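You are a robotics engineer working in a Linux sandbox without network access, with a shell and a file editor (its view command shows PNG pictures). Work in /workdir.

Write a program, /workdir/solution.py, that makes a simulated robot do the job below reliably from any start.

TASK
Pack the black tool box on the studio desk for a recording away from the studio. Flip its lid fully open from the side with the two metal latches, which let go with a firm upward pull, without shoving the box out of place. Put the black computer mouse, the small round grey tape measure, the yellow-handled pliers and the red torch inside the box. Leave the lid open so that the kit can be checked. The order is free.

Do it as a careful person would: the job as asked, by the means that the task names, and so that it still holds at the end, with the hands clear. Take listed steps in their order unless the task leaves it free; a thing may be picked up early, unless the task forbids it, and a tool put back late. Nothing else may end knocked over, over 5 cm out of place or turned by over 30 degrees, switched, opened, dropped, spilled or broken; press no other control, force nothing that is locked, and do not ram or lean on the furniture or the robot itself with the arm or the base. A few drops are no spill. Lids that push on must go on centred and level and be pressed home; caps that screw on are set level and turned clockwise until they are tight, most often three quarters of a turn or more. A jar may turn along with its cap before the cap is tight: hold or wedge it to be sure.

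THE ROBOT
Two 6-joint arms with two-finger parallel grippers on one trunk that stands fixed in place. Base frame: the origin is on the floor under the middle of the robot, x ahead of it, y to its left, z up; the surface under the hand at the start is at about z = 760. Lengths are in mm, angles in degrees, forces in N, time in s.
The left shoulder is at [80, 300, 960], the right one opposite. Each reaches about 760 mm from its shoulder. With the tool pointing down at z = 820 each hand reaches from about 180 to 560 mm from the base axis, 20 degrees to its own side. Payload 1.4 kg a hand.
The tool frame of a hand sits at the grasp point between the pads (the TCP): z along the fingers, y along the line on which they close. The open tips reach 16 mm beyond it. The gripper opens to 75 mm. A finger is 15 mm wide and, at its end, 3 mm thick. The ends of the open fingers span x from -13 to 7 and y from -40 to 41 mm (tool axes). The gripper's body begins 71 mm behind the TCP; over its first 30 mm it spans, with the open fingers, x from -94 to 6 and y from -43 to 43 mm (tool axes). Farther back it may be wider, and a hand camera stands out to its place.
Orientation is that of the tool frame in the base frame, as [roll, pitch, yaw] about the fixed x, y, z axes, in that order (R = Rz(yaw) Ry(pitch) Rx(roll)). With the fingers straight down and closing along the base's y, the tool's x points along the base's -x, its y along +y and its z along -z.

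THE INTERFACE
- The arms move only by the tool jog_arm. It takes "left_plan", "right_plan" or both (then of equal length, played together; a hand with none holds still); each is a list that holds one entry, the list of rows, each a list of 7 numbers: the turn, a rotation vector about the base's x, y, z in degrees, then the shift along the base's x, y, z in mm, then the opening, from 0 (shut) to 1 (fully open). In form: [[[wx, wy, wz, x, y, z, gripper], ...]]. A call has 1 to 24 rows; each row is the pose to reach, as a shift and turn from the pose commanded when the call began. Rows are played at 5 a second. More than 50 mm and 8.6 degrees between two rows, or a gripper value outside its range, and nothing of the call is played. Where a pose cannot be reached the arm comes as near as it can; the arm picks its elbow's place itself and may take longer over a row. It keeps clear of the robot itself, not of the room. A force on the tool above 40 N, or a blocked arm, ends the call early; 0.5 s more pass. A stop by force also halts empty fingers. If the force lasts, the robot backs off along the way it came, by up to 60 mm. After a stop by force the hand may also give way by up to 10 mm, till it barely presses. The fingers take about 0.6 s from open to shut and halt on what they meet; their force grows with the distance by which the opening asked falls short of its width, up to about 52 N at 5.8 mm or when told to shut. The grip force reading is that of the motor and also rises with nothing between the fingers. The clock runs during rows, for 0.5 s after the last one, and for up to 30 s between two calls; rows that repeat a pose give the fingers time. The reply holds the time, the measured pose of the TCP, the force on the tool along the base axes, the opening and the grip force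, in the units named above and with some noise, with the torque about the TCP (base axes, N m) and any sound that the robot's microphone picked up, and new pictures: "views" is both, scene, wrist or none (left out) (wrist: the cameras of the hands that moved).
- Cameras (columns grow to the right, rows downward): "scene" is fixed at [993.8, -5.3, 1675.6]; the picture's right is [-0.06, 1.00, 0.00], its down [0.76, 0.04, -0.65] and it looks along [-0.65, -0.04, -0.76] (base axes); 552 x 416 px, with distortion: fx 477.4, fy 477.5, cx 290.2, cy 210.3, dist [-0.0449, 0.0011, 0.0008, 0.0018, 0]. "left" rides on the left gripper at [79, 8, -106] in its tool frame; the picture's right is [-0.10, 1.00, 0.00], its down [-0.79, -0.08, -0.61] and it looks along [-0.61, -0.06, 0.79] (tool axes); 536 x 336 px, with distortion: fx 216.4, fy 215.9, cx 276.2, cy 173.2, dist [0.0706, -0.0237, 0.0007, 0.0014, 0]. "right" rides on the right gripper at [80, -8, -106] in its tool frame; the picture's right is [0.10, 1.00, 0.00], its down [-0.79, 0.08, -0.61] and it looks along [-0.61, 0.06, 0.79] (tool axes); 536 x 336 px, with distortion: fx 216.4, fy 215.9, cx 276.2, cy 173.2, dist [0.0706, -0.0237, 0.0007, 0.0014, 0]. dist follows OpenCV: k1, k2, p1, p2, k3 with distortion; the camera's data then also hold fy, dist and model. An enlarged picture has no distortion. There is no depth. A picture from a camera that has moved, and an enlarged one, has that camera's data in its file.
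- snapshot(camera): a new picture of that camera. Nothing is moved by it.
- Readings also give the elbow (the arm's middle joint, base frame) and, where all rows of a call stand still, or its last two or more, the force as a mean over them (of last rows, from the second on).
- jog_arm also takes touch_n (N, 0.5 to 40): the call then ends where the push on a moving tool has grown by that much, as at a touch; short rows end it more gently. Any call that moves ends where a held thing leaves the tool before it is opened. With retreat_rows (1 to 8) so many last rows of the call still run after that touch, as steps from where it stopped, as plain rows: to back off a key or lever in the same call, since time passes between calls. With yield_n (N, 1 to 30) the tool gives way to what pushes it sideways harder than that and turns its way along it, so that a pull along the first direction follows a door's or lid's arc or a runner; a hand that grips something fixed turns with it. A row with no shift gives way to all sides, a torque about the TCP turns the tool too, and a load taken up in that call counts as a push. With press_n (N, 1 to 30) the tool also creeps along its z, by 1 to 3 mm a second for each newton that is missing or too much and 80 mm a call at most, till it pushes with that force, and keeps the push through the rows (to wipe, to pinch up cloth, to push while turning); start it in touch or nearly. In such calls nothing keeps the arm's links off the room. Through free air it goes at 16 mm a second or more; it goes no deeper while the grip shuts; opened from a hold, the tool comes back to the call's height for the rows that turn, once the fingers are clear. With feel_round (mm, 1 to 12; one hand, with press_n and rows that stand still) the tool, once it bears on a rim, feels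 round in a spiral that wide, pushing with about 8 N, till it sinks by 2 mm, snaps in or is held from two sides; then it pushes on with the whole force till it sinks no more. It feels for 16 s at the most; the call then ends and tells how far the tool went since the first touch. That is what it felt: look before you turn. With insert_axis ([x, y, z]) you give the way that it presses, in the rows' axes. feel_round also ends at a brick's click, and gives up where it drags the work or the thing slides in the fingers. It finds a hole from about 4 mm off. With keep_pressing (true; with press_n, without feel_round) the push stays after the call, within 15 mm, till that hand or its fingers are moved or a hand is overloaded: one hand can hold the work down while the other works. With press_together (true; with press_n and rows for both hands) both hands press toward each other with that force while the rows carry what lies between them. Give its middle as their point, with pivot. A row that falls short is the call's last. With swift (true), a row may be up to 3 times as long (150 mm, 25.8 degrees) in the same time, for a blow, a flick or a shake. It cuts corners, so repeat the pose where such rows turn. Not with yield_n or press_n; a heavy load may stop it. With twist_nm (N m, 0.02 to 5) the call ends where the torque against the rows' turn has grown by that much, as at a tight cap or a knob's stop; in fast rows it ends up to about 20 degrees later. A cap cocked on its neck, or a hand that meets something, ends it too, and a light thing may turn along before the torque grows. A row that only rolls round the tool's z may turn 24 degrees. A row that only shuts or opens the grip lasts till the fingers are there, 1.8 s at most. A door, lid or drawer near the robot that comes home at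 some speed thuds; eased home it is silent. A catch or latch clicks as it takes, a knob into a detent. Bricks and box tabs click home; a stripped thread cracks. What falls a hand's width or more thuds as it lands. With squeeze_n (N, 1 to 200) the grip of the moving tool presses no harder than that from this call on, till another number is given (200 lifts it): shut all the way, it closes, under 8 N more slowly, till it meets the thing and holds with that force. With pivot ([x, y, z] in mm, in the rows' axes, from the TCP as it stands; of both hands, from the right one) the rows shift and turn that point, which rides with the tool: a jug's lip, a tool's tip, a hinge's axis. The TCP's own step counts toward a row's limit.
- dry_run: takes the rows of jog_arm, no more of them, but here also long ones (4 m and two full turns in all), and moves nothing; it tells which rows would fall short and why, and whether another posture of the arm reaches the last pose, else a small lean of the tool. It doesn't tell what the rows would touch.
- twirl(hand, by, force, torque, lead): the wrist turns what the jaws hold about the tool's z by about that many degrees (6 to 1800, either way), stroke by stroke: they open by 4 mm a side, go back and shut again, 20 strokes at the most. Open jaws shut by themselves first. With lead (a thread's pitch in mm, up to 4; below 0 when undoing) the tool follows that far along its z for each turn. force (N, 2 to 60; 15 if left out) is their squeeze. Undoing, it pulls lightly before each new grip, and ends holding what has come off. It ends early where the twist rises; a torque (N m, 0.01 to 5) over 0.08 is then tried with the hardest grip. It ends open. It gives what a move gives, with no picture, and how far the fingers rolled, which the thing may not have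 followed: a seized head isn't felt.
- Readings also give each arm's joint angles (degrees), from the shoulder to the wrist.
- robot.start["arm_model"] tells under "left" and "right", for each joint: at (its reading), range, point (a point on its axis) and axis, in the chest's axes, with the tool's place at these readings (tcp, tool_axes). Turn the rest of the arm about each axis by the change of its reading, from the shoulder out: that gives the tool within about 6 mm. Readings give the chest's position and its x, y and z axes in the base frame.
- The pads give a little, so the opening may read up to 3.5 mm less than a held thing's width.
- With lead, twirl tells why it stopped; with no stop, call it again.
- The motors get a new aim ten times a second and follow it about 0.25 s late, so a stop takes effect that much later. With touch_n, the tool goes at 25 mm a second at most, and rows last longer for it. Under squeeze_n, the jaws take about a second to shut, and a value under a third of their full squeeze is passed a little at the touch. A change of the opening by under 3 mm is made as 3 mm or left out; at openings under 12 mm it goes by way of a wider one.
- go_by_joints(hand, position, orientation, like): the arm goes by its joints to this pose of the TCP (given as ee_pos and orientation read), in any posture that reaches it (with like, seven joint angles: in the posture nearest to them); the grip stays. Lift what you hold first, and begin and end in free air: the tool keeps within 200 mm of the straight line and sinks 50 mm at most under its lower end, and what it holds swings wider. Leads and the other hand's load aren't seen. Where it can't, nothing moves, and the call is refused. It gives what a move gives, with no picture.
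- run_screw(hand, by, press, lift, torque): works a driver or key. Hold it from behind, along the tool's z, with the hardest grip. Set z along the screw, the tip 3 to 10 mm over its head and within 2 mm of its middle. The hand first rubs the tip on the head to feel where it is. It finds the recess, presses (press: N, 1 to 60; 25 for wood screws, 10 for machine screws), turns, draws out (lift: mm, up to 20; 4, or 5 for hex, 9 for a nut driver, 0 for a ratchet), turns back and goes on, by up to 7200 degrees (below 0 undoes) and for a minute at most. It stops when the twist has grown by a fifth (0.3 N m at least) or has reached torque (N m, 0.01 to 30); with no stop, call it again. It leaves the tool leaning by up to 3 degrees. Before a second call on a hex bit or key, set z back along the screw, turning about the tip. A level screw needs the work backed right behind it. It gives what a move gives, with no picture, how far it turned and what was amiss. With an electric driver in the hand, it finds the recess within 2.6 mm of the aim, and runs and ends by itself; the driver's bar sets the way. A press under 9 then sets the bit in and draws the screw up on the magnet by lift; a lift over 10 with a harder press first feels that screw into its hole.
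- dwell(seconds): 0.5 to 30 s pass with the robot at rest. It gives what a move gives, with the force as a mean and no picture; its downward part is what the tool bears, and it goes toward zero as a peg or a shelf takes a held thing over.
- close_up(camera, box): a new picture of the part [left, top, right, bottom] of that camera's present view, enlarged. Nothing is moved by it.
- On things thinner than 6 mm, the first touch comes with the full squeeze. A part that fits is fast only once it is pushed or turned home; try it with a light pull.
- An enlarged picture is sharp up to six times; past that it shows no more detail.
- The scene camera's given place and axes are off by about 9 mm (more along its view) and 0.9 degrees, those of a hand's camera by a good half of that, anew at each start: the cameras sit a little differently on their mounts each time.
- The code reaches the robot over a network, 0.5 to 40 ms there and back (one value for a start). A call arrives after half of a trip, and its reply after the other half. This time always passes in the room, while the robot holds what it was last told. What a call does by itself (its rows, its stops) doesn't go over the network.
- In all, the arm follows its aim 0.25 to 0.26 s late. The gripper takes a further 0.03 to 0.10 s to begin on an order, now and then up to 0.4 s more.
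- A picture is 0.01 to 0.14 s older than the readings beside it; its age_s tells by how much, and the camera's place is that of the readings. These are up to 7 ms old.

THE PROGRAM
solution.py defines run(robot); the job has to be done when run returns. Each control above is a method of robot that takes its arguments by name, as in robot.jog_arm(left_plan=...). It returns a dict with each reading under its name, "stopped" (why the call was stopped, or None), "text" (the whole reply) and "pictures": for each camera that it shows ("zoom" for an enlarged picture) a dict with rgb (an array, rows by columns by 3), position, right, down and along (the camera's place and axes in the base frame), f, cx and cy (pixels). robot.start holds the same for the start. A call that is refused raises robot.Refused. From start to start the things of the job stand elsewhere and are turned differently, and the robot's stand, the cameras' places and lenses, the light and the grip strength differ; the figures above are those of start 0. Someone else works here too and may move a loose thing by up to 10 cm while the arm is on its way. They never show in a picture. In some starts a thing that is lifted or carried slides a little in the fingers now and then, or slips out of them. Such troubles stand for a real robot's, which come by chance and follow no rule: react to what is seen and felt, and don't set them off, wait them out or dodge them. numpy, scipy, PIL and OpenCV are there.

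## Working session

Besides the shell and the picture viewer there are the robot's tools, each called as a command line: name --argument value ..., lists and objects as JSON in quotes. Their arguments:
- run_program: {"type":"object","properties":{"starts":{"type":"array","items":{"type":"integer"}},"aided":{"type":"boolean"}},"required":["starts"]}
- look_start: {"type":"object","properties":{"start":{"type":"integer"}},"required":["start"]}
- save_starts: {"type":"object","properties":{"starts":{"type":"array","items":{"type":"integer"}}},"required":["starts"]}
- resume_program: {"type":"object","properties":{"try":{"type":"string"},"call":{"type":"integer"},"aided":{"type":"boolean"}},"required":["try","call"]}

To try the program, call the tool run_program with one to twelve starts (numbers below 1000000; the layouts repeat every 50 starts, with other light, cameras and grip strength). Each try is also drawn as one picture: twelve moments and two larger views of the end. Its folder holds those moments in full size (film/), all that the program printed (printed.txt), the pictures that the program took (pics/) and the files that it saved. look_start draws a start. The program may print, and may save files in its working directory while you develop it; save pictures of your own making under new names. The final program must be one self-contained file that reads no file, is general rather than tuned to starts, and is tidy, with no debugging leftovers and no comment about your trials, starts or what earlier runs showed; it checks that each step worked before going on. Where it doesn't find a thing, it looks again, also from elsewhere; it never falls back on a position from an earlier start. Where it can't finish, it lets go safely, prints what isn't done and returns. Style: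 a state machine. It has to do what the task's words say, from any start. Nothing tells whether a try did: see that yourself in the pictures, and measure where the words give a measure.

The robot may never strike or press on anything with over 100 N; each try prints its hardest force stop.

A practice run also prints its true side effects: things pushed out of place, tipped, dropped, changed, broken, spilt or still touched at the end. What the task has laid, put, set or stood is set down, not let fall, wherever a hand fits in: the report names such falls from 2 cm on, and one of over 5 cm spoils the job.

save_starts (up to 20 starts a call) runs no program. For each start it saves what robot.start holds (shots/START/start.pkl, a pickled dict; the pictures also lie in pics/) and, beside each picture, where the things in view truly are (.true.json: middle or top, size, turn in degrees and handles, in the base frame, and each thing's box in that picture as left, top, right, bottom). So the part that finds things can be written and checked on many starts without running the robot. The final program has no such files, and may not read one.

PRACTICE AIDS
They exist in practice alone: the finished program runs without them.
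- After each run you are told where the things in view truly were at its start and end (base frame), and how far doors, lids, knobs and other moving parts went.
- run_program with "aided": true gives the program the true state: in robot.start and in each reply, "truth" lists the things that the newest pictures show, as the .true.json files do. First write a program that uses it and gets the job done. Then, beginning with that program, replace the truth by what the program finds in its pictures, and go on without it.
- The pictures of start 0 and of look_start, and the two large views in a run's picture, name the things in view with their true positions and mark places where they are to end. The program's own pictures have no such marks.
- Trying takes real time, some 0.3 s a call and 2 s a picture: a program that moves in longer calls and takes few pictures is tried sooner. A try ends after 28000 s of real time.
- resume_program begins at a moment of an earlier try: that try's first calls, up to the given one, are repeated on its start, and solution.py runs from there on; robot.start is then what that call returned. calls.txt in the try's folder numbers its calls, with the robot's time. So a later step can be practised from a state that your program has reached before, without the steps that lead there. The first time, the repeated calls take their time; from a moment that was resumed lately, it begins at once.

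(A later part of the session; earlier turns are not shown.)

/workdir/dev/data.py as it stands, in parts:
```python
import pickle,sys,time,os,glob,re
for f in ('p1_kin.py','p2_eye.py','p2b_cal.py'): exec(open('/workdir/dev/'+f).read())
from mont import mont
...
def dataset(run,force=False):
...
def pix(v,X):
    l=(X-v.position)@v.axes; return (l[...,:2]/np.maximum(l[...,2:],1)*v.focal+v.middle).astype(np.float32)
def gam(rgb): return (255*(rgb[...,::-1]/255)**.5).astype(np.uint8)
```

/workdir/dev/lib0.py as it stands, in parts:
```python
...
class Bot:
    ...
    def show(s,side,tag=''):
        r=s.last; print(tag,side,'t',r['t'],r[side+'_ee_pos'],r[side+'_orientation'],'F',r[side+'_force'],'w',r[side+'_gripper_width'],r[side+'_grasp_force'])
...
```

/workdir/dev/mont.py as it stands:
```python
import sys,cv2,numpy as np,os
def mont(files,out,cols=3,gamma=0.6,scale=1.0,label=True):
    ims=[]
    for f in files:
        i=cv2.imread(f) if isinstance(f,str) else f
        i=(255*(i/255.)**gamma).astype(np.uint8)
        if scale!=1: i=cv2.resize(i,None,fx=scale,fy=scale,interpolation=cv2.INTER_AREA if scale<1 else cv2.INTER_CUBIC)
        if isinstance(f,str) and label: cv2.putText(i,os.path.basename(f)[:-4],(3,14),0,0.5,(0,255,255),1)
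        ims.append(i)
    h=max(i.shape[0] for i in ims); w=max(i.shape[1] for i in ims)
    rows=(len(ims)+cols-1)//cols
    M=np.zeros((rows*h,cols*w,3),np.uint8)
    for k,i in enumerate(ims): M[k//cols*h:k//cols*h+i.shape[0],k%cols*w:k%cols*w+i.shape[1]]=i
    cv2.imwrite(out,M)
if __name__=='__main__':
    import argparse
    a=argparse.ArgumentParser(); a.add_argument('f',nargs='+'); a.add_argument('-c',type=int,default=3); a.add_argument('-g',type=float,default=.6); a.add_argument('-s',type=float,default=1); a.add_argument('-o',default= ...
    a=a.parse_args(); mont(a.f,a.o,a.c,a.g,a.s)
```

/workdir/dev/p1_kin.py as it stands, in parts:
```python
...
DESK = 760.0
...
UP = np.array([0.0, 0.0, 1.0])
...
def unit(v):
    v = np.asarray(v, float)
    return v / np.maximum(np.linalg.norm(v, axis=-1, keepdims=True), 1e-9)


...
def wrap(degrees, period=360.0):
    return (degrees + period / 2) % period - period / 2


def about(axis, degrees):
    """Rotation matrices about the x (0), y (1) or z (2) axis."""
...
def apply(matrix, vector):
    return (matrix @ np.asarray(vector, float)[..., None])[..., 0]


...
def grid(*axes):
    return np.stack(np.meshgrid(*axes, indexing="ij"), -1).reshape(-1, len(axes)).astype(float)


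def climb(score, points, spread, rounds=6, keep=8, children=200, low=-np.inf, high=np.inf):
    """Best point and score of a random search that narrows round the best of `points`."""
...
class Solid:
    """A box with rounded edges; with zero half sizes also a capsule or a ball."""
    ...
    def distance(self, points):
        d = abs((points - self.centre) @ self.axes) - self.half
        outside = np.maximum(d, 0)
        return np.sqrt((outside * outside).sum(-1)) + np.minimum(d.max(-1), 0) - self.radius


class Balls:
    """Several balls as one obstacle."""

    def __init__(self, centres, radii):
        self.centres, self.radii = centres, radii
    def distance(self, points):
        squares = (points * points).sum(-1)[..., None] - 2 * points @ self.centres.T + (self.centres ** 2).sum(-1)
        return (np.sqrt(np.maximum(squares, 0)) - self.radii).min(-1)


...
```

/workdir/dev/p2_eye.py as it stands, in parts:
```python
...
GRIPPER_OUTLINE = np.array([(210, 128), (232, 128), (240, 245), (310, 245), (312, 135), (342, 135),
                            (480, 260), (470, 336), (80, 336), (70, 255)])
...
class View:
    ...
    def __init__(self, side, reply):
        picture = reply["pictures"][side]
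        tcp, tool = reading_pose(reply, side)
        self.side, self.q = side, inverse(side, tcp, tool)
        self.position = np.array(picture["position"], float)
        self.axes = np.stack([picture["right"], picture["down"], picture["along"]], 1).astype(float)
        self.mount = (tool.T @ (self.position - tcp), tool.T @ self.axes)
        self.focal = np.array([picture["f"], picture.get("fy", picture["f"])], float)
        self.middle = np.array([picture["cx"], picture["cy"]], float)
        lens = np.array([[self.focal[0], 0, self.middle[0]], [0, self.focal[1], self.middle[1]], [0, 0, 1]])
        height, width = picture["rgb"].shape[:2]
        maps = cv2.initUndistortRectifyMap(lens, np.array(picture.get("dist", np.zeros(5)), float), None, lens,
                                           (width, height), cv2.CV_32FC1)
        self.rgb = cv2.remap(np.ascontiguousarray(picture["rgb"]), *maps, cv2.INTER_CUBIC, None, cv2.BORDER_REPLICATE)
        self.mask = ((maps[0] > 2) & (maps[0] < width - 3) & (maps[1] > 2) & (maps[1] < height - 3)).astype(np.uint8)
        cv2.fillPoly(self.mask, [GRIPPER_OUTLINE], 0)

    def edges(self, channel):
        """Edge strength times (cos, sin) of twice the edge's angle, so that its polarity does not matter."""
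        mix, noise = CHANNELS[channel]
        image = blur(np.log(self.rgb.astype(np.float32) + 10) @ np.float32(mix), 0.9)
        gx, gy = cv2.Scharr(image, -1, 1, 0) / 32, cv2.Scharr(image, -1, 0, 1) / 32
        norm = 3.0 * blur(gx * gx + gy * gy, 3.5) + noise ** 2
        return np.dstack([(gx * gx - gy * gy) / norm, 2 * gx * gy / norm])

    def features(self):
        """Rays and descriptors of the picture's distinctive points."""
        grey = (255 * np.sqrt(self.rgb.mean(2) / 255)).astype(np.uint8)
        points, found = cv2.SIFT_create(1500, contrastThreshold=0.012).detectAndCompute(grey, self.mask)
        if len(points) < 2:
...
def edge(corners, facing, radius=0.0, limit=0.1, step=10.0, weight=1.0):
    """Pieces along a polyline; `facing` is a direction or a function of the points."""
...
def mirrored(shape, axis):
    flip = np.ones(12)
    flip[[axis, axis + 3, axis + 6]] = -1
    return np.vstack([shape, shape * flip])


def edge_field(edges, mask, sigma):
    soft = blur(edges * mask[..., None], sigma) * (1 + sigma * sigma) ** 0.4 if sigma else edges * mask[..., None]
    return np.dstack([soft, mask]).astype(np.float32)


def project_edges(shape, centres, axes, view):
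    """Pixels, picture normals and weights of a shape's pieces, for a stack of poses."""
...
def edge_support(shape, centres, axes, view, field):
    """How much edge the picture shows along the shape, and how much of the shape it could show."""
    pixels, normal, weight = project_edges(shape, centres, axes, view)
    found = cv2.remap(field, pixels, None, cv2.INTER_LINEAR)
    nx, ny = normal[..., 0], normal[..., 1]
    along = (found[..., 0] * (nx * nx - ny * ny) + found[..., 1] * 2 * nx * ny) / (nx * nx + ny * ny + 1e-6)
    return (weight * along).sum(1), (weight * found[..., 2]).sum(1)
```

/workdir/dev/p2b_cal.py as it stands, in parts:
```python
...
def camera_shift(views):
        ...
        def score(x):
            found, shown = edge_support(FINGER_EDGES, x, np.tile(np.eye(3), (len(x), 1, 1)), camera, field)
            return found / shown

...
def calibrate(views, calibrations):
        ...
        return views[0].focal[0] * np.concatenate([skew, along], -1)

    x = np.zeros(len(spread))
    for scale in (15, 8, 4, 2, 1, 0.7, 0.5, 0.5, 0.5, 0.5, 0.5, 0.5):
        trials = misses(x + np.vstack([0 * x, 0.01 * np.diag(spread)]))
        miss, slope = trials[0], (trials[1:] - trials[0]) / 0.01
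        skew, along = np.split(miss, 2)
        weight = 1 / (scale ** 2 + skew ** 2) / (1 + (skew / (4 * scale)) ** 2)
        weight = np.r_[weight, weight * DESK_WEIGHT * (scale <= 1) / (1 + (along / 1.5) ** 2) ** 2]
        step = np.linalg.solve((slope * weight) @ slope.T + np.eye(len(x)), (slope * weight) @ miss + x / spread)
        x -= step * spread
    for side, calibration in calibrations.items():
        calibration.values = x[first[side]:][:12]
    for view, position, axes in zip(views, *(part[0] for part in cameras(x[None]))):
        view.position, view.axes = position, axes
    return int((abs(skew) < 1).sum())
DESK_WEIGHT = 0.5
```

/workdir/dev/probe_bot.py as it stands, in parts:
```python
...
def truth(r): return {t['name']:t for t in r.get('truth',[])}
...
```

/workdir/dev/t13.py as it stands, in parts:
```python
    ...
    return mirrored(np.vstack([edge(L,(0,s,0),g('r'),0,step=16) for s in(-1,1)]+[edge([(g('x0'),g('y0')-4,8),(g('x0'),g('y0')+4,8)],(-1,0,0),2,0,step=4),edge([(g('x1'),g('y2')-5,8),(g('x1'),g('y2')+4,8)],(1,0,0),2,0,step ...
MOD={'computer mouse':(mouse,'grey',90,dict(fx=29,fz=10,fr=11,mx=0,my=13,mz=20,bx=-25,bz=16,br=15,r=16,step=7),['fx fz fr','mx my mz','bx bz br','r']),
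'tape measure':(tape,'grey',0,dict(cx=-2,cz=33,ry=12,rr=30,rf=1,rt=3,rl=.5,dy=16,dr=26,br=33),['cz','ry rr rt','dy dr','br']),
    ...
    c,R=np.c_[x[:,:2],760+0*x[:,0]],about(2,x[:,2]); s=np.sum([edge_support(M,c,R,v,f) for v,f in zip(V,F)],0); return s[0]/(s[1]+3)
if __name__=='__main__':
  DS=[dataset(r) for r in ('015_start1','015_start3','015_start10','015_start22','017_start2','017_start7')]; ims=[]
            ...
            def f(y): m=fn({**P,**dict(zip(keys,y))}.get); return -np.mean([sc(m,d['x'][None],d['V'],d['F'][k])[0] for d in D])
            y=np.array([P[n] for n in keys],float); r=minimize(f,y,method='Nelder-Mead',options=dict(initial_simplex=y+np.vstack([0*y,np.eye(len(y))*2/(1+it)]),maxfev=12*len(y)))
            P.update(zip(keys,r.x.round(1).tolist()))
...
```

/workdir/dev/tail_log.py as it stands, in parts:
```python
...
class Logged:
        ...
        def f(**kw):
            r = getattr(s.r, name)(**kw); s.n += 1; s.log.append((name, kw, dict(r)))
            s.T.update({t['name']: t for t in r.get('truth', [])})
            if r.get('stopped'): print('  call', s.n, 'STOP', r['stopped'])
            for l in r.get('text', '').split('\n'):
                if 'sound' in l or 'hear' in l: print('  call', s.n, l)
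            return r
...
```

View /workdir/start0/pics/000_scene.png

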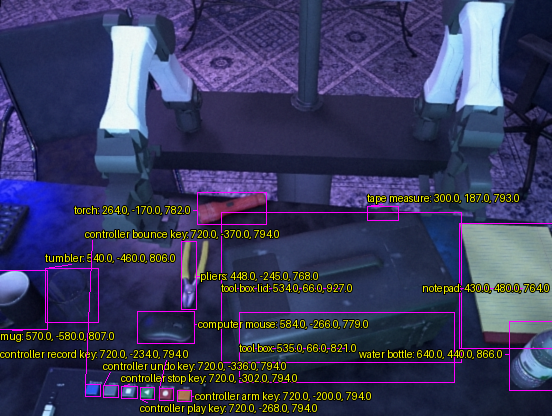

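```bash
cd /workdir/dev; export OMP_NUM_THREADS=1 OPENBLAS_NUM_THREADS=1
python - <<'E'
import re
s=open('p2b_cal.py').read().replace("DESK_WEIGHT = 0.5\n","").replace("DESK_WEIGHT = 0.5","").replace("DESK_WEIGHT","0.5"); open('p2b_cal.py','w').write(s)
s=open('p1_kin.py').read()
s=s.replace('''        return np.sqrt((outside * outside).sum(-1)) + np.minimum(d.max(-1), 0) - self.radius
''','''        return np.sqrt((outside * outside).sum(-1)) + np.minimum(d.max(-1), 0) - self.radius

    def hides(self, eye, points):
        start, ray = (eye - self.centre) @ self.axes, (points - eye) @ self.axes + 1e-9
        a, b = (-self.half - self.radius - start) / ray, (self.half + self.radius - start) / ray
        return np.maximum(np.minimum(a, b).max(-1), 0) < np.minimum(np.maximum(a, b).min(-1), 1)
''')
open('p1_kin.py','w').write(s)
s=open('p2_eye.py').read()
s=s.replace('''        cv2.fillPoly(self.mask, [GRIPPER_OUTLINE], 0)
''','''        cv2.fillPoly(self.mask, [GRIPPER_OUTLINE], 0)
        self.fields = {}

    def shows(self, points, screens=()):
        seen = (points - self.position) @ self.axes
        pixels = seen[:, :2] / np.maximum(seen[:, 2:], 1) * self.focal + self.middle
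        inside = ((pixels > -15) & (pixels < np.add(self.mask.shape[::-1], 15))).all(1)
        return inside & ~np.any([screen.hides(self.position, points) for screen in screens], 0)

    def field(self, channel, sigma):
        if (channel, sigma) not in self.fields:
            self.fields[channel, sigma] = edge_field(self.edges(channel), self.mask, sigma)
        return self.fields[channel, sigma]
''')
open('p2_eye.py','w').write(s)
E
cat > p2c_find.py <<'E'


# ------------------------------------------------------------------ shapes
# A thing's frame has its origin on the surface under it and x along its length.

def arc(centre, radius, plane, start=0, end=360):
    angle = np.radians(np.linspace(start, end, 25))
    return np.array(centre) + radius * (np.outer(np.cos(angle), np.eye(3)[plane[0]]) + np.outer(np.sin(angle), np.eye(3)[plane[1]]))


def fourfold(*pieces):
    return mirrored(mirrored(np.vstack(pieces), 0), 1)


def mouse_shape():
    core = np.vstack([arc((29, 0, 11), 10, (0, 1), 0, 90), [(0, 12, 19)], arc((-25, 0, 15.5), 15, (0, 1), 90, 180)])
    return mirrored(edge(core, lambda p: p * [1, 1, 0] - np.clip(p, [-25, 0, 0], [29, 0, 0]), 16, 0, step=8), 1)


def tape_shape():
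    hub = np.array([0, 0, 33.5])
    rim = edge(arc(hub + [0, 16, 0], 25, (0, 2), -50, 230), lambda p: unit((p - hub) * [1, 0, 1]) + [0, 1, 0], 4.5, 0.5, step=14)
    face = edge(arc(hub + [0, 17.5, 0], 28, (0, 2)), (0, 1, 0), limit=0.25, step=14)
    ends = [edge([hub - [0, 12, 0], hub + [0, 12, 0]], (s, 0, 0), 34.3, 0.3, step=8) for s in (-1, 1)]
    return np.vstack([mirrored(np.vstack([rim, face]), 1)] + ends)


def torch_shape():
    return mirrored(np.vstack([edge([(-78, 0, 15), (18, 0, 18.5)], (0, 1, 0), 16, 0, step=16),
                               edge([(45, 0, 22), (80, 0, 22)], (0, 1, 0), 22.5, 0, step=12),
                               edge([(-76, 0, 15), (-76, 12, 15)], (-1, 0, 0), 8, 0, step=6),
                               edge([(74, 0, 22), (74, 18, 22)], (1, 0, 0), 10, 0, step=9)]), 1)


def pliers_shape():
    grips = [edge([(-80, 20.5, 8), (-35, 20.7, 8), (12, 15.4, 8)], (0, s, 0), 7.9, 0, step=16) for s in (-1, 1)]
    return mirrored(np.vstack(grips + [edge([(-83.6, 16.5, 8), (-83.6, 24.5, 8)], (-1, 0, 0), 2, 0, step=4),
                                       edge([(16.4, 10.4, 8), (16.4, 19.4, 8)], (1, 0, 0), 2, 0, step=4)]), 1)


# The box's x runs along its hinge, its y from the latches to the hinge.
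BODY_EDGES = fourfold(edge([(0, 98.5, 0), (120, 98.5, 0)], (0, 1, 0), step=30),
                      edge([(193.5, 0, 0), (193.5, 80, 0)], (1, 0, 0), step=27),
                      edge([(178, 81.8, 15), (183.3, 87.1, 120)], (1, 1, 0), 16.7, 0.6, step=26),
                      edge([(0, 103.9, 123), (85, 103.9, 123)], (0, 1, 0), step=21),
                      edge([(150, 103.9, 123), (180, 103.9, 123)], (0, 1, 0), step=30),
                      edge([(198.6, 0, 123), (198.6, 85, 123)], (1, 0, 0), step=21))
LID_EDGES = fourfold(edge([(0, 92.3, 161.7), (175, 92.3, 161.7)], (0, 1, 1), 10.9, 0.6, step=25),
                     edge([(187.7, 0, 161.7), (187.7, 80, 161.7)], (1, 0, 1), 10.9, 0.6, step=20),
                     edge([(99.7, 0, 178.4), (99.7, 55, 178.4)], UP, step=27),
                     edge([(179.7, 0, 178.4), (179.7, 55, 178.4)], UP, step=27),
                     edge([(108, 63.7, 178.4), (170, 63.7, 178.4)], UP, step=21))
LATCH_EDGES = mirrored(np.vstack([
    edge([(94, -105.5, 108), (132, -105.5, 108), (132, -105.5, 143), (94, -105.5, 143), (94, -105.5, 108)], (0, -1, 0), step=12),
    edge([(0, -101, 129), (32, -101, 129)], (0, -1, 0.3), step=12),
    edge([(110, 104.4, 125), (148, 104.4, 125)], (0, 1, 0.3), step=6)]), 0)


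# ----------------------------------------------------------------- finding

def frames(places, level=DESK):
    """Origins and axes of places given as (x, y, yaw)."""
    return np.c_[places[:, :2], np.full(len(places), level)], about(2, places[:, 2])


def agreement(shape, channel, sigma, views, origins, axes, screens=()):
    """For each pose, the share of the shape's edges that the views bear out."""
    total = np.zeros((2, len(origins)))
    middles = origins + apply(axes, shape[:, :3].mean(0))
    for view in views:
        shown = np.flatnonzero(view.shows(middles, screens))
        for part in np.split(shown, np.arange(1500, len(shown), 1500)) if len(shown) else ():
            total[:, part] += edge_support(shape, origins[part], axes[part], view, view.field(channel, sigma))
    return total[0] / (total[1] + 0.2 * len(shape))


def locate(shape, channel, views, low, high, screens=(), level=DESK, step=(9, 9, 15), tries=6):
    """The best places (x, y, yaw) between two corners, with their agreement, best first."""
    def score(sigma, pieces=shape):
        return lambda places: agreement(pieces, channel, sigma, views, *frames(places, level), screens)

    places = grid(*[np.arange(a, b + 1, s) for a, b, s in zip((*low, 0), (*high, 179), step)])
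    places = places[np.all([screen.distance(frames(places, level + 10)[0]) > 10 for screen in screens], 0) | (not screens)]
    values, found = score(2.5, shape[::2])(places), []
    for _ in range(min(tries, len(places))):
        peak = places[values.argmax()]
        values[np.linalg.norm((places - peak)[:, :2], axis=1) < 3 * step[0]] = -1
        starts = peak + np.vstack([grid([0], [0], [0, 180]), np.c_[np.zeros((12, 2)), np.arange(15, 360, 30)]])
        ends = [climb(score(1.2), peak[None] + [0, 0, flip], np.multiply(step, 0.7), 4, 4, 60) for flip in (0, 180)]
        found.append(max((climb(score(0.6), place[None], 1.5, 4, 4, 40) for place, _ in ends), key=lambda end: end[1]))
    return sorted(found, key=lambda end: -end[1])
E
sed -i "s/('p1_kin.py','p2_eye.py','p2b_cal.py')/('p1_kin.py','p2_eye.py','p2b_cal.py','p2c_find.py')/" data.py
cat > t14.py <<'E'
from data import *
K={'computer mouse':(mouse_shape(),'grey',90),'tape measure':(tape_shape(),'grey',0),'torch':(torch_shape(),'red',0),'pliers':(pliers_shape(),'yellow',0)}
for run in sys.argv[1:]:
    V,X,T,c=dataset(run); b=T['tool box']; ax=T['tool box lid']['axis']; yaw=np.degrees(np.arctan2(-ax[1],-ax[0]))
    t=time.time(); F=locate(np.vstack([BODY_EDGES,LID_EDGES]),'grey',V,(330,-250),(760,350),step=(14,14,5),tries=4)
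    p=F[0][0]; l=agreement(LATCH_EDGES,'grey',.6,V,*frames(p+np.array([[0,0,0],[0,0,180]]))); p=p+[0,0,180*l.argmax()]
    print(run,'box %.1fs'%(time.time()-t),np.r_[p[:2]-b['centre'][:2],wrap(p[2]-yaw)],['%.2f'%f[1] for f in F],'latch %.2f %.2f'%(l.max(),l.min()))
    box=Solid([*p[:2],848],(200,104,88),about(2,p[2]))
    for n,(M,ch,da) in K.items():
        t=time.time(); F=locate(M,ch,V,(170,-560),(760,440),[box]); p=F[0][0]
        print('  ',n[-6:],'%.1fs'%(time.time()-t),np.r_[p[:2]-T[n]['centre'][:2],wrap(p[2]-T[n]['yaw']-da)],' '.join('%.2f(%d,%d)'%(f[1],*f[0][:2]) for f in F[:4]),flush=True)
E
(python t14.py 015_start1 015_start3 017_start2 > /tmp/a.txt 2>&1 &  python t14.py 015_start10 015_start22 017_start7 > /tmp/b.txt 2>&1; wait); cat /tmp/a.txt /tmp/b.txt
```

```text
Traceback (most recent call last):
  File "/workdir/dev/t14.py", line 5, in <module>
    t=time.time(); F=locate(np.vstack([BODY_EDGES,LID_EDGES]),'grey',V,(330,-250),(760,350),step=(14,14,5),tries=4)
                     ~~~~~~^^^^^^^^^^^^^^^^^^^^^^^^^^^^^^^^^^^^^^^^^^^^^^^^^^^^^^^^^^^^^^^^^^^^^^^^^^^^^^^^^^^^^^^^
  File "<string>", line 84, in locate
  File "<string>", line 80, in <lambda>
  File "<string>", line 63, in frames
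ValueError: all the input arrays must have same number of dimensions, but the array at index 0 has 3 dimension(s) and the array at index 1 has 2 dimension(s)
Traceback (most recent call last):
  File "/workdir/dev/t14.py", line 5, in <module>
    t=time.time(); F=locate(np.vstack([BODY_EDGES,LID_EDGES]),'grey',V,(330,-250),(760,350),step=(14,14,5),tries=4)
                     ~~~~~~^^^^^^^^^^^^^^^^^^^^^^^^^^^^^^^^^^^^^^^^^^^^^^^^^^^^^^^^^^^^^^^^^^^^^^^^^^^^^^^^^^^^^^^^
  File "<string>", line 84, in locate
  File "<string>", line 80, in <lambda>
  File "<string>", line 63, in frames
ValueError: all the input arrays must have same number of dimensions, but the array at index 0 has 3 dimension(s) and the array at index 1 has 2 dimension(s)
```

```bash
cd /workdir/dev; export OMP_NUM_THREADS=1 OPENBLAS_NUM_THREADS=1
python - <<'E'
s=open('p2c_find.py').read()
s=s.replace('''    places = places[np.all([screen.distance(frames(places, level + 10)[0]) > 10 for screen in screens], 0) | (not screens)]
''','''    for screen in screens:
        places = places[screen.distance(frames(places, level + 10)[0]) > 10]
''').replace('''        starts = peak + np.vstack([grid([0], [0], [0, 180]), np.c_[np.zeros((12, 2)), np.arange(15, 360, 30)]])
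''','')
open('p2c_find.py','w').write(s)
E
(python t14.py 015_start1 015_start3 017_start2 > /tmp/a.txt 2>&1 &  python t14.py 015_start10 015_start22 017_start7 > /tmp/b.txt 2>&1; wait); cat /tmp/a.txt /tmp/b.txt
```

```text
015_start1 box 5.7s [ 7.4 -9.  -1.1] ['0.44', '0.22', '0.19', '0.18'] latch 0.47 -0.00
    mouse 1.3s [-7.7 -9.6 -3.4] 0.42(587,-361) 0.35(698,-476) 0.31(730,-286) 0.31(728,-319)
   easure 1.8s [10.8 -7.1 -3. ] 0.36(317,219) 0.31(196,221) 0.25(679,360) 0.22(359,351)
   torch 1.6s [ 7.8 -5.9 -0.2] 0.62(349,-75) 0.38(328,-63) 0.34(359,-81) 0.21(753,-332)
   pliers 1.8s [-0.5  0.3 -0.3] 0.53(406,-266) 0.36(388,-272) 0.27(753,-294) 0.27(754,-250)
015_start3 box 5.8s [-0.8 -9.7 -1.1] ['0.55', '0.55', '0.28', '0.26'] latch 0.47 0.07
    mouse 1.3s [  -8.6  -15.5 -175.3] 0.38(547,-220) 0.33(642,-253) 0.32(673,-166) 0.30(672,-200)
   easure 1.8s [-1.6 -5.2 -1.6] 0.40(308,186) 0.31(592,410) 0.31(512,-478) 0.25(509,-372)
   torch 1.6s [-4.  -4.1 -0.5] 0.46(281,16) 0.37(274,4) 0.37(287,29) 0.33(249,-42)
   pliers 1.7s [-16.4  -6.7  -1.5] 0.59(359,-205) 0.34(361,-193) 0.34(349,-223) 0.23(693,-249)
017_start2 box 5.2s [-7.5  8.4  1.6] ['0.47', '0.45', '0.19', '0.14'] latch 0.35 0.17
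    mouse 1.5s [206.7 638.8   3.6] 0.47(691,352) 0.47(755,63) 0.45(485,-275) 0.43(749,109)
   easure 2.2s [-8.2  2.1  0.6] 0.43(337,156) 0.29(659,359) 0.27(534,-547) 0.26(296,402)
   torch 1.9s [-0.8  3.5  1.8] 0.64(272,-116) 0.43(260,-100) 0.39(286,-136) 0.26(244,-78)
   pliers 2.0s [  20.9   75.2 -172.8] 0.44(376,-268) 0.39(383,-247) 0.37(386,-235) 0.29(416,-277)
015_start10 box 6.1s [-11.2  -4.6  -0.3] ['0.50', '0.47', '0.36', '0.20'] latch 0.41 0.04
    mouse 1.4s [ 125.4 -181.2  144.4] 0.38(683,-414) 0.37(682,-428) 0.33(684,-393) 0.33(684,-218)
   easure 1.9s [-9.4 -3.2  1. ] 0.39(369,158) 0.29(341,399) 0.26(726,295) 0.23(690,304)
   torch 1.8s [-11.9   0.1  -0.5] 0.46(396,29) 0.39(395,44) 0.29(394,56) 0.27(699,391)
   pliers 1.8s [ -58.5   58.6 -179.1] 0.31(283,-277) 0.29(742,-265) 0.29(739,-196) 0.26(739,-213)
015_start22 box 5.8s [-3.6 -0.4 -0.7] ['0.45', '0.45', '0.23', '0.20'] latch 0.43 0.09
    mouse 1.4s [ 16.4 704.5 114.8] 0.39(559,394) 0.35(691,-412) 0.35(723,-251) 0.35(694,-381)
   easure 2.0s [293.7 175.7 141.8] 0.35(668,429) 0.35(373,253) 0.25(698,-142) 0.19(533,386)
   torch 1.7s [-4.3  0.5 -0.2] 0.52(301,-150) 0.40(300,-160) 0.21(589,441) 0.20(620,442)
   pliers 1.8s [-13.    5.3  -0.3] 0.52(383,-354) 0.28(749,-206) 0.28(749,-259) 0.28(749,-259)
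017_start7 box 5.3s [-2.7 -5.8 -0.8] ['0.45', '0.39', '0.16', '0.16'] latch 0.33 0.14
    mouse 1.5s [-200.3  -18.   -97.8] 0.36(375,-405) 0.33(710,-408) 0.32(571,-395) 0.30(678,-284)
   easure 2.4s [ -0.3  -1.1 179.2] 0.42(340,232) 0.23(482,-557) 0.21(371,-375) 0.20(710,-251)
   torch 1.8s [-4.2 -0.8 -0.2] 0.60(320,6) 0.34(348,48) 0.27(597,430) 0.21(536,402)
   pliers 2.0s [-36.3  65.1 173.3] 0.32(362,-378) 0.28(350,-362) 0.24(327,-399) 0.20(552,403)
```

```bash
cd /workdir/dev; export OMP_NUM_THREADS=1 OPENBLAS_NUM_THREADS=1
cat > t15.py <<'E'
from data import *
def crops(V,p,M,n=8,S=130,half=85):
    o=[]; C=np.array([[p[0],p[1],778.]])
    for v in V:
        if v.shows(C,[box])[0] and cv2.remap(v.mask,pix(v,C[None]),None,0)[0,0]:
            c=pix(v,C)[0]; d=((C[0]-v.position)@v.axes)[2]; s=S/2/(half*216/d)
            o.append(cv2.warpAffine(gam(v.rgb),np.array([[s,0,S/2-s*c[0]],[0,s,S/2-s*c[1]]]),(S,S),flags=cv2.INTER_CUBIC))
    o=o[:n]; return o+[np.zeros((S,S,3),np.uint8)]*(n-len(o))
ims=[]
for run,fp in (('015_start1',(698,-476)),('015_start10',(683,-414)),('015_start22',(559,394)),('017_start2',(755,63)),('017_start7',(375,-405))):
    V,X,T,c=dataset(run); b=T['tool box']; box=Solid([*b['centre'][:2],848],(200,104,88),about(2,b['yaw']))
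    ims+=crops(V,T['computer mouse']['centre'],None,7)+crops(V,fp,None,4)
mont(ims,'../view/v.png',11,1)
E
python t15.py
```

```text
(no output)
```

View /workdir/view/v.png

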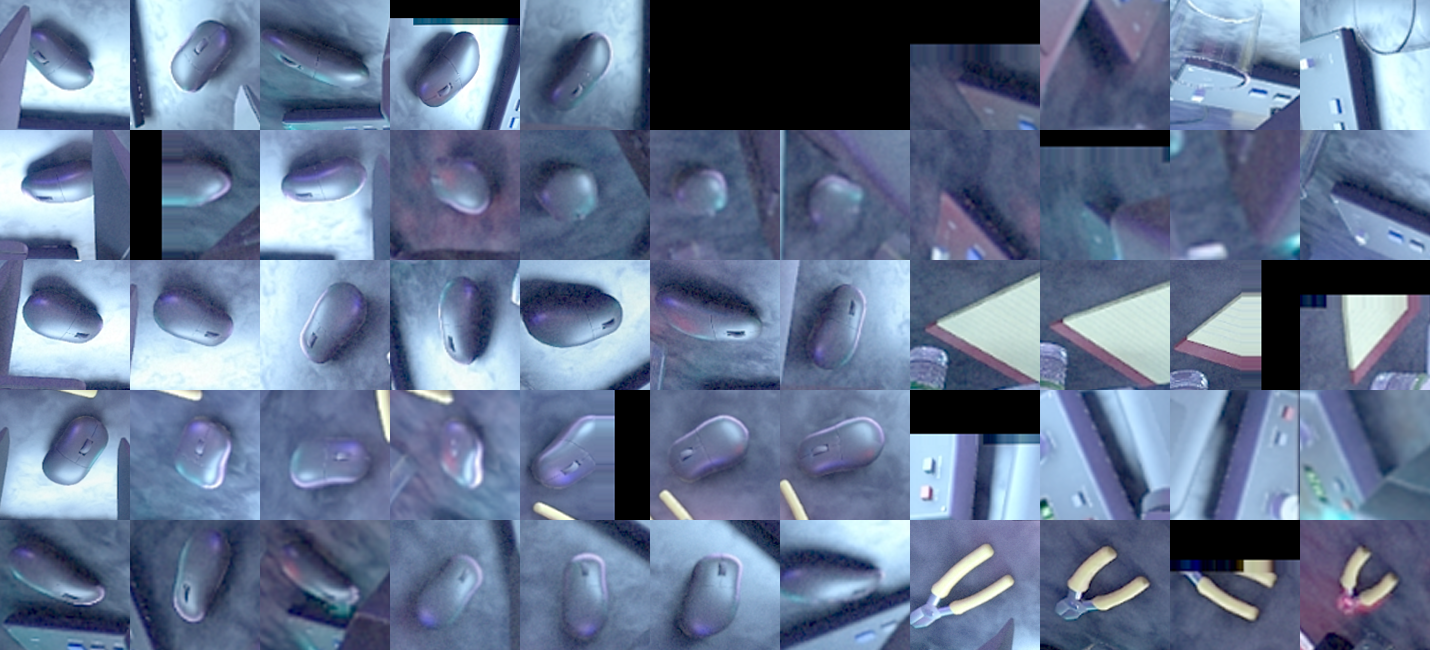

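```bash
cd /workdir/dev; export OMP_NUM_THREADS=1 OPENBLAS_NUM_THREADS=1
python - <<'E'
s=open('p2_eye.py').read()
s=s.replace('''    return (weight * along).sum(1), (weight * found[..., 2]).sum(1)''','''    return weight * along, weight * found[..., 2]''').replace("How much edge the picture shows along the shape, and how much of the shape it could show.","For each piece of the shape: how much edge the picture shows along it, and how much it could show.")
open('p2_eye.py','w').write(s)
s=open('p2b_cal.py').read()
s=s.replace("return found / shown","return found.sum(1) / shown.sum(1)"); open('p2b_cal.py','w').write(s)
s=open('p2c_find.py').read()
a=s.index("def agreement"); s=s[:a]+'''def agreement(shape, channel, sigma, views, origins, axes, screens=()):
    """For each pose, how well the views bear the shape out; a few strong edges count less than a whole outline."""
    found, shown = total = np.zeros((2, len(origins), len(shape)), np.float32)
    middles = origins + apply(axes, shape[:, :3].mean(0))
    for view in views:
        seen = np.flatnonzero(view.shows(middles, screens))
        for part in np.split(seen, np.arange(1500, len(seen), 1500)) if len(seen) else ():
            total[:, part] += edge_support(shape, origins[part], axes[part], view, view.field(channel, sigma))
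    support = 1 - np.exp(-KK * np.maximum(found / (shown + 0.05), -0.2))
    return (support * np.sqrt(shown)).sum(1) / (np.sqrt(shown).sum(1) + PP * len(shape))


def locate(shape, channel, views, low, high, screens=(), level=DESK, step=(9, 9, 15), tries=8):
    """The best places (x, y, yaw) between two corners, with their agreement, best first."""
    def score(sigma, pieces=shape):
        return lambda places: agreement(pieces, channel, sigma, views, *frames(places, level), screens)

    places = grid(*[np.arange(a, b + 1, s) for a, b, s in zip((*low, 0), (*high, 179), step)])
    for screen in screens:
        places = places[screen.distance(frames(places, level + 10)[0]) > 10]
    values, found = score(2.5, shape[::2])(places), []
    for _ in range(min(tries, len(places))):
        peak = places[values.argmax()]
        values[np.linalg.norm((places - peak)[:, :2], axis=1) < 3 * step[0]] = -1
        ends = [climb(score(1.2), peak[None] + [0, 0, flip], np.multiply(step, 0.7), 4, 4, 60) for flip in (0, 180)]
        found.append(max((climb(score(0.6), place[None], 1.5, 4, 4, 40) for place, _ in ends), key=lambda end: end[1]))
    return sorted(found, key=lambda end: -end[1])
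KK,PP=float(os.environ.get('KK',3)),float(os.environ.get('PP',.1))
'''
s=s.replace("(*low, 0), (*high, 179), step)","(*low, 0), (*high, 179 + 180 * (channel != 'grey')), step)")
open('p2c_find.py','w').write(s)
s=open('t14.py').read()
s=s.replace("""print('  ',n[-6:],'%.1fs'%(time.time()-t),np.r_[p[:2]-T[n]['centre'][:2],wrap(p[2]-T[n]['yaw']-da)],' '.join('%.2f(%d,%d)'%(f[1],*f[0][:2]) for f in F[:4]),flush=True)""",
"""ok=[np.linalg.norm(f[0][:2]-T[n]['centre'][:2])<40 for f in F]; g=[f for f,o in zip(F,ok) if o] or [(np.zeros(3),-1)]; w=[f for f,o in zip(F,ok) if not o]; o+=' %s %.2f/%.2f a%d'%(n[:4],g[0][1],w[0][1],wrap(g[0][0][2]-T[n]['yaw']-da))
    print(o,flush=True)""").replace("print(run,'box %.1fs'%(time.time()-t),np.r_[p[:2]-b['centre'][:2],wrap(p[2]-yaw)],['%.2f'%f[1] for f in F],'latch %.2f %.2f'%(l.max(),l.min()))","o='%s box %.2f e%d a%d latch %.2f %.2f |'%(run,F[0][1],np.linalg.norm(p[:2]-b['centre'][:2]),wrap(p[2]-yaw),l.max(),l.min())")
open('t14.py','w').write(s)
E
R="015_start1 015_start3 017_start2 015_start10 015_start22 017_start7"
(KK=3 python t14.py $R > /tmp/a.txt 2>&1 &  KK=6 python t14.py $R > /tmp/b.txt 2>&1; wait); cat /tmp/a.txt /tmp/b.txt
```

```text
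015_start1 box 0.63 e12 a-1 latch 0.58 -0.00 | comp 0.60/0.53 a-3 tape 0.57/0.53 a-2 torc 0.81/0.34 a0 plie 0.76/0.58 a0
015_start3 box 0.71 e9 a-1 latch 0.64 0.14 | comp 0.62/0.61 a0 tape 0.59/0.43 a-1 torc 0.67/0.43 a0 plie 0.77/0.54 a0
017_start2 box 0.67 e11 a1 latch 0.56 0.34 | comp 0.65/0.67 a1 tape 0.62/0.48 a2 torc 0.78/0.30 a1 plie 0.82/0.56 a2
015_start10 box 0.67 e11 a0 latch 0.58 0.09 | comp 0.54/0.57 a-1 tape 0.63/0.40 a1 torc 0.65/0.36 a0 plie 0.75/0.47 a0
015_start22 box 0.66 e3 a0 latch 0.54 0.17 | comp 0.62/0.50 a-159 tape 0.52/0.45 a1 torc 0.73/0.33 a0 plie 0.75/0.55 a0
017_start7 box 0.65 e6 a0 latch 0.56 0.25 | comp 0.58/0.56 a1 tape 0.64/0.36 a0 torc 0.79/0.34 a0 plie 0.74/0.46 a0
015_start1 box 0.79 e12 a-1 latch 0.68 -0.07 | comp 0.76/0.69 a-4 tape 0.75/0.67 a-1 torc 0.94/0.49 a0 plie 0.91/0.76 a0
015_start3 box 0.86 e9 a-1 latch 0.78 0.12 | comp 0.82/0.66 a0 tape 0.75/0.53 a-1 torc 0.84/0.43 a-1 plie 0.90/0.71 a0
017_start2 box 0.83 e11 a1 latch 0.73 0.53 | comp 0.82/0.80 a0 tape 0.78/0.62 a-176 torc 0.91/0.45 a2 plie 0.93/0.67 a2
015_start10 box 0.82 e12 a0 latch 0.74 -0.19 | comp 0.75/0.64 a0 tape 0.81/0.49 a1 torc 0.80/0.45 a0 plie -1.00/0.63 a80
015_start22 box 0.83 e3 a0 latch 0.61 0.15 | comp 0.78/0.73 a-159 tape 0.67/0.59 a1 torc 0.88/0.47 a0 plie 0.90/0.74 a0
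017_start7 box 0.81 e5 a-1 latch 0.75 0.31 | comp 0.78/0.70 a2 tape 0.78/0.47 a179 torc 0.92/0.44 a0 plie 0.89/0.57 a0
```

```bash
cd /workdir/dev; export OMP_NUM_THREADS=1 OPENBLAS_NUM_THREADS=1
cat > t15.py <<'E'
from data import *
def crops(V,p,M,box,n=8,S=130,half=85):
    o=[]; C=np.array([[p[0],p[1],778.]])
    for v in V:
        if v.shows(C,[box])[0] and cv2.remap(v.mask,pix(v,C[None]),None,0)[0,0]:
            c=pix(v,C)[0]; d=((C[0]-v.position)@v.axes)[2]; s=S/2/(half*216/d)
            im=cv2.warpAffine(gam(v.rgb),np.array([[s,0,S/2-s*c[0]],[0,s,S/2-s*c[1]]]),(S,S),flags=cv2.INTER_CUBIC)
            px,_,w=project_edges(M,*frames(p[None]),v)
            for u in (px[0][w[0]>0]-c)*s+S/2: cv2.circle(im,(int(u[0]+.5),int(u[1]+.5)),0,(0,255,0),-1)
            o.append(im)
    k=len(o); o=o[:n]; o+=[np.zeros((S,S,3),np.uint8)]*(n-len(o)); cv2.putText(o[0],'%d,%d n%d'%(*p[:2],k),(2,12),0,.4,(0,0,255),1); return o
if __name__=='__main__':
  ims=[]
  for run in '015_start1 015_start3 017_start2 015_start10 015_start22 017_start7'.split():
    V,X,T,c=dataset(run); b=T['tool box']; box=Solid([*b['centre'][:2],848],(200,104,88),about(2,b['yaw']))
    M=mouse_shape(); F=locate(M,'grey',V,(170,-560),(760,440),[box]); print(run,T['computer mouse']['centre'],T['computer mouse']['yaw'],V[-1].truth['computer mouse']['centre'],V[-1].truth['computer mouse']['yaw'],[(f[0].round().tolist(),round(float(f[1]),2)) for f in F[:3]])
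    for f in F[:3]: ims+=crops(V,f[0],M,box,4)
  mont(ims,'../view/v.png',12,1)
E
KK=4 python t15.py
```

```text
015_start1 [595.0, -352.0, 779.0] 137.0 [595.0, -352.0, 779.0] 137.0 [([588.0, -362.0, 223.0], 0.67), ([703.0, -464.0, 71.0], 0.59), ([707.0, 384.0, 48.0], 0.59)]
015_start3 [556.0, -205.0, 779.0] 80.0 [556.0, -205.0, 779.0] 80.0 [([544.0, -214.0, 168.0], 0.69), ([635.0, 396.0, 159.0], 0.63), ([291.0, 51.0, 234.0], 0.56)]
017_start2 [485.0, -286.0, 779.0] 62.0 [485.0, -286.0, 779.0] 62.0 [([488.0, -274.0, 153.0], 0.71), ([750.0, 109.0, 278.0], 0.62), ([688.0, 354.0, 157.0], 0.6)]
015_start10 [558.0, -233.0, 779.0] -156.0 [558.0, -233.0, 779.0] -156.0 [([538.0, -231.0, 294.0], 0.63), ([716.0, -233.0, 274.0], 0.52), ([222.0, -279.0, 87.0], 0.51)]
015_start22 [543.0, -310.0, 779.0] -28.0 [543.0, -310.0, 779.0] -28.0 [([537.0, -313.0, 263.0], 0.69), ([537.0, -313.0, 262.0], 0.69), ([698.0, -410.0, 65.0], 0.58)]
017_start7 [576.0, -388.0, 779.0] -54.0 [576.0, -388.0, 779.0] -54.0 [([570.0, -396.0, 38.0], 0.67), ([375.0, -406.0, 296.0], 0.62), ([730.0, -200.0, 187.0], 0.54)]
```

View /workdir/view/v.png

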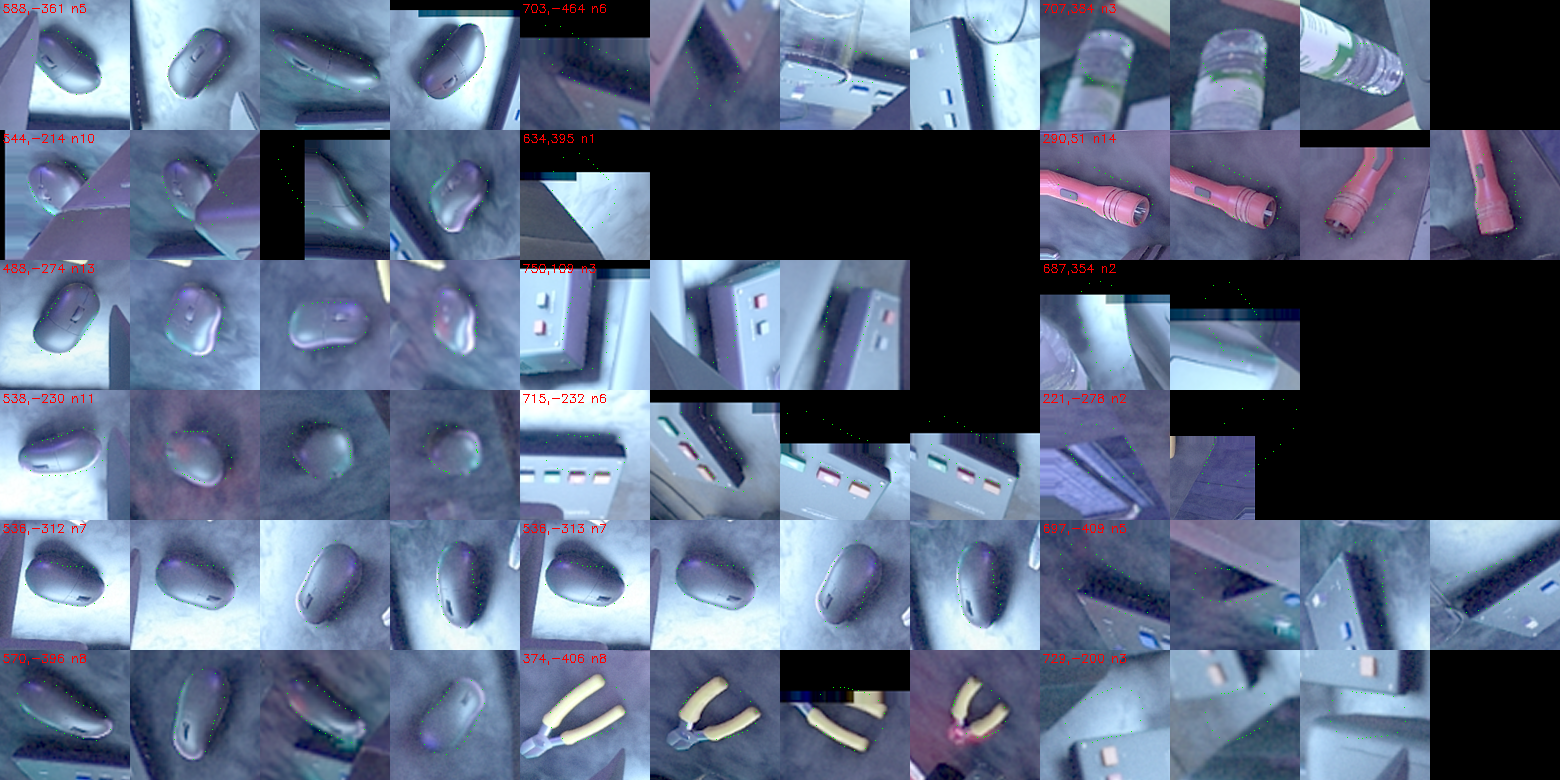

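```bash
cd /workdir/dev; export OMP_NUM_THREADS=1 OPENBLAS_NUM_THREADS=1
cat > t16.py <<'E'
from data import *
P={'015_start1':(588,-362,225),'015_start3':(544,-214,169),'017_start2':(488,-274,153),'015_start10':(538,-231,294),'015_start22':(539,-310,61),'017_start7':(570,-396,36)}
ims=[]
for run,p in P.items():
    V,X,T,c=dataset(run); b=T['tool box']; box=Solid([*b['centre'][:2],848],(200,104,88),about(2,b['yaw'])); C=np.array([[*p[:2],790.]])
    V=[v for v in V if v.shows(C,[box])[0] and cv2.remap(v.mask,pix(v,C[None]),None,0)[0,0]]; V.sort(key=lambda v:np.linalg.norm(v.position-C[0])/unit(v.position-C[0])[2]**2)
    for v in V[:3]:
        g=np.stack(np.meshgrid(np.arange(-70,70,.55),np.arange(45,-45,-.55)),-1); X=np.dstack([g,0*g[...,0]])@about(2,p[2]).T+C[0]
        im=cv2.remap(gam(v.rgb),pix(v,X),None,cv2.INTER_CUBIC); im=cv2.normalize(im,None,0,255,cv2.NORM_MINMAX)
        for x in range(-60,61,20):
            for y in(-31.5,0,31.5): cv2.circle(im,(int((x+70)/.55),int((45-y)/.55)),1,(0,255,0),-1)
        cv2.putText(im,'%d %d'%(np.linalg.norm(v.position-C[0]),np.degrees(np.arccos(unit(v.position-C[0])[2]))),(2,12),0,.4,(0,0,255),1); ims.append(im)
mont(ims,'../view/v.png',6,1)
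E
python t16.py
```

```text
(no output)
```

View /workdir/view/v.png

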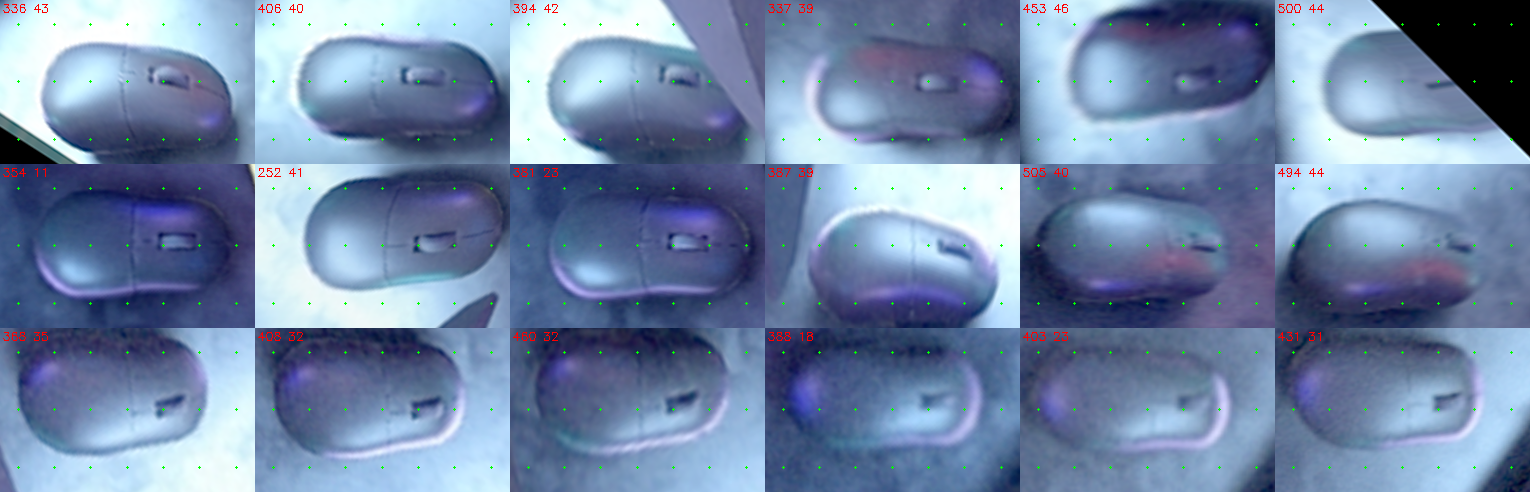

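```bash
cd /workdir/dev; export OMP_NUM_THREADS=1 OPENBLAS_NUM_THREADS=1
cat > t17.py <<'E'
from data import *
from scipy.optimize import minimize
P0={'015_start1':(588,-362,223),'015_start3':(544,-214,169),'017_start2':(488,-274,153),'015_start10':(538,-231,294),'015_start22':(537,-312,66),'017_start7':(570,-396,38)}
def mouse(g):
    core=np.vstack([arc((g('fx'),0,g('fz')),g('fr'),(0,1),0,90),[(5,g('my'),g('mz'))],arc((g('bx'),0,g('bz')),g('br'),(0,1),90,180)])
    out=edge(core,lambda p:p*[1,1,0]-np.clip(p,[g('bx'),0,0],[g('fx'),0,0]),g('r'),0,step=8)
    w=edge([(g('w0'),0,g('wz0')),(g('w0'),g('wy'),g('wz0')),(g('w1'),g('wy'),g('wz1')),(g('w1'),0,g('wz1'))],UP,limit=.3,step=5)
    return mirrored(np.vstack([out,w]),1)
P=dict(fx=29,fz=12,fr=9,my=10,mz=17,bx=-24.5,bz=15,br=14.5,r=16,w0=17,w1=37,wy=4.5,wz0=34,wz1=30)
D=[]
for run,p in P0.items():
    V,X,T,c=dataset(run); b=T['tool box']; box=Solid([*b['centre'][:2],848],(200,104,88),about(2,b['yaw'])); C=np.array([[*p[:2],780.]])
    D.append(dict(V=[v for v in V if v.shows(C,[box])[0]],x=np.array(p,float),t=np.array([*T['computer mouse']['centre'][:2],T['computer mouse']['yaw']+90]),box=box,all=V))
sc=lambda M,x,d,s: agreement(M,'grey',s,d['V'],*frames(x))
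for it in range(5):
    M=mouse(P.get); s=1.2 if it==0 else .6
    for d in D: d['x'],d['v']=climb(lambda x:sc(M,x,d,s),d['x'][None],2,5,4,60)
    for g in ['w0 w1 wy wz0 wz1','fx fz fr','my mz','bx bz br','r']:
        keys=g.split()
        def f(y): m=mouse({**P,**dict(zip(keys,y))}.get); return -np.mean([sc(m,d['x'][None],d,s)[0] for d in D])
        y=np.array([P[n] for n in keys],float); r=minimize(f,y,method='Nelder-Mead',options=dict(initial_simplex=y+np.vstack([0*y,np.eye(len(y))*2/(1+it)]),maxfev=15*len(y)))
        P.update(zip(keys,r.x.round(1).tolist()))
    if it in(0,4): print(P,[(np.r_[(d['x']-d['t'])[:2],wrap((d['x']-d['t'])[2])].round().tolist(),round(float(d['v']),2)) for d in D])
for d in D: print([(f[0].round().tolist(),round(float(f[1]),2)) for f in locate(M,'grey',d['all'],(170,-560),(760,440),[d['box']])[:3]])
E
KK=4 python t17.py
```

```text
{'fx': 29.5, 'fz': 8.1, 'fr': 10.9, 'my': 9.7, 'mz': 16.6, 'bx': -23.9, 'bz': 15.6, 'br': 13.7, 'r': 15.8, 'w0': 17.2, 'w1': 36.5, 'wy': 3.5, 'wz0': 31.9, 'wz1': 30.2} [([-5.0, -9.0, -4.0], 0.63), ([-12.0, -10.0, -4.0], 0.59), ([0.0, 13.0, 2.0], 0.67), ([-18.0, -3.0, -2.0], 0.62), ([-5.0, -2.0, 14.0], 0.65), ([-9.0, -6.0, 6.0], 0.66)]
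{'fx': 28.9, 'fz': 8.4, 'fr': 11.4, 'my': 9.4, 'mz': 16.8, 'bx': -24.2, 'bz': 16.9, 'br': 13.1, 'r': 15.8, 'w0': 17.5, 'w1': 36.2, 'wy': 3.6, 'wz0': 32.4, 'wz1': 29.2} [([-6.0, -8.0, -3.0], 0.63), ([-12.0, -11.0, -4.0], 0.62), ([0.0, 13.0, 2.0], 0.68), ([-19.0, -4.0, -2.0], 0.64), ([-5.0, -3.0, 9.0], 0.67), ([-8.0, -8.0, 9.0], 0.68)]
[([590.0, -360.0, 225.0], 0.63), ([704.0, -464.0, 69.0], 0.58), ([705.0, -449.0, 276.0], 0.58)]
[([544.0, -215.0, 166.0], 0.61), ([648.0, -343.0, 279.0], 0.59), ([651.0, -326.0, 283.0], 0.57)]
[([485.0, -273.0, 154.0], 0.68), ([753.0, 104.0, 92.0], 0.5), ([203.0, -544.0, 19.0], 0.45)]
[([688.0, -426.0, 292.0], 0.62), ([690.0, -419.0, 287.0], 0.61), ([690.0, -381.0, 80.0], 0.54)]
[([538.0, -313.0, 71.0], 0.67), ([697.0, -423.0, 292.0], 0.66), ([699.0, -414.0, 288.0], 0.62)]
[([567.0, -395.0, 44.0], 0.68), ([215.0, -558.0, 3.0], 0.6), ([650.0, -461.0, 282.0], 0.56)]
```

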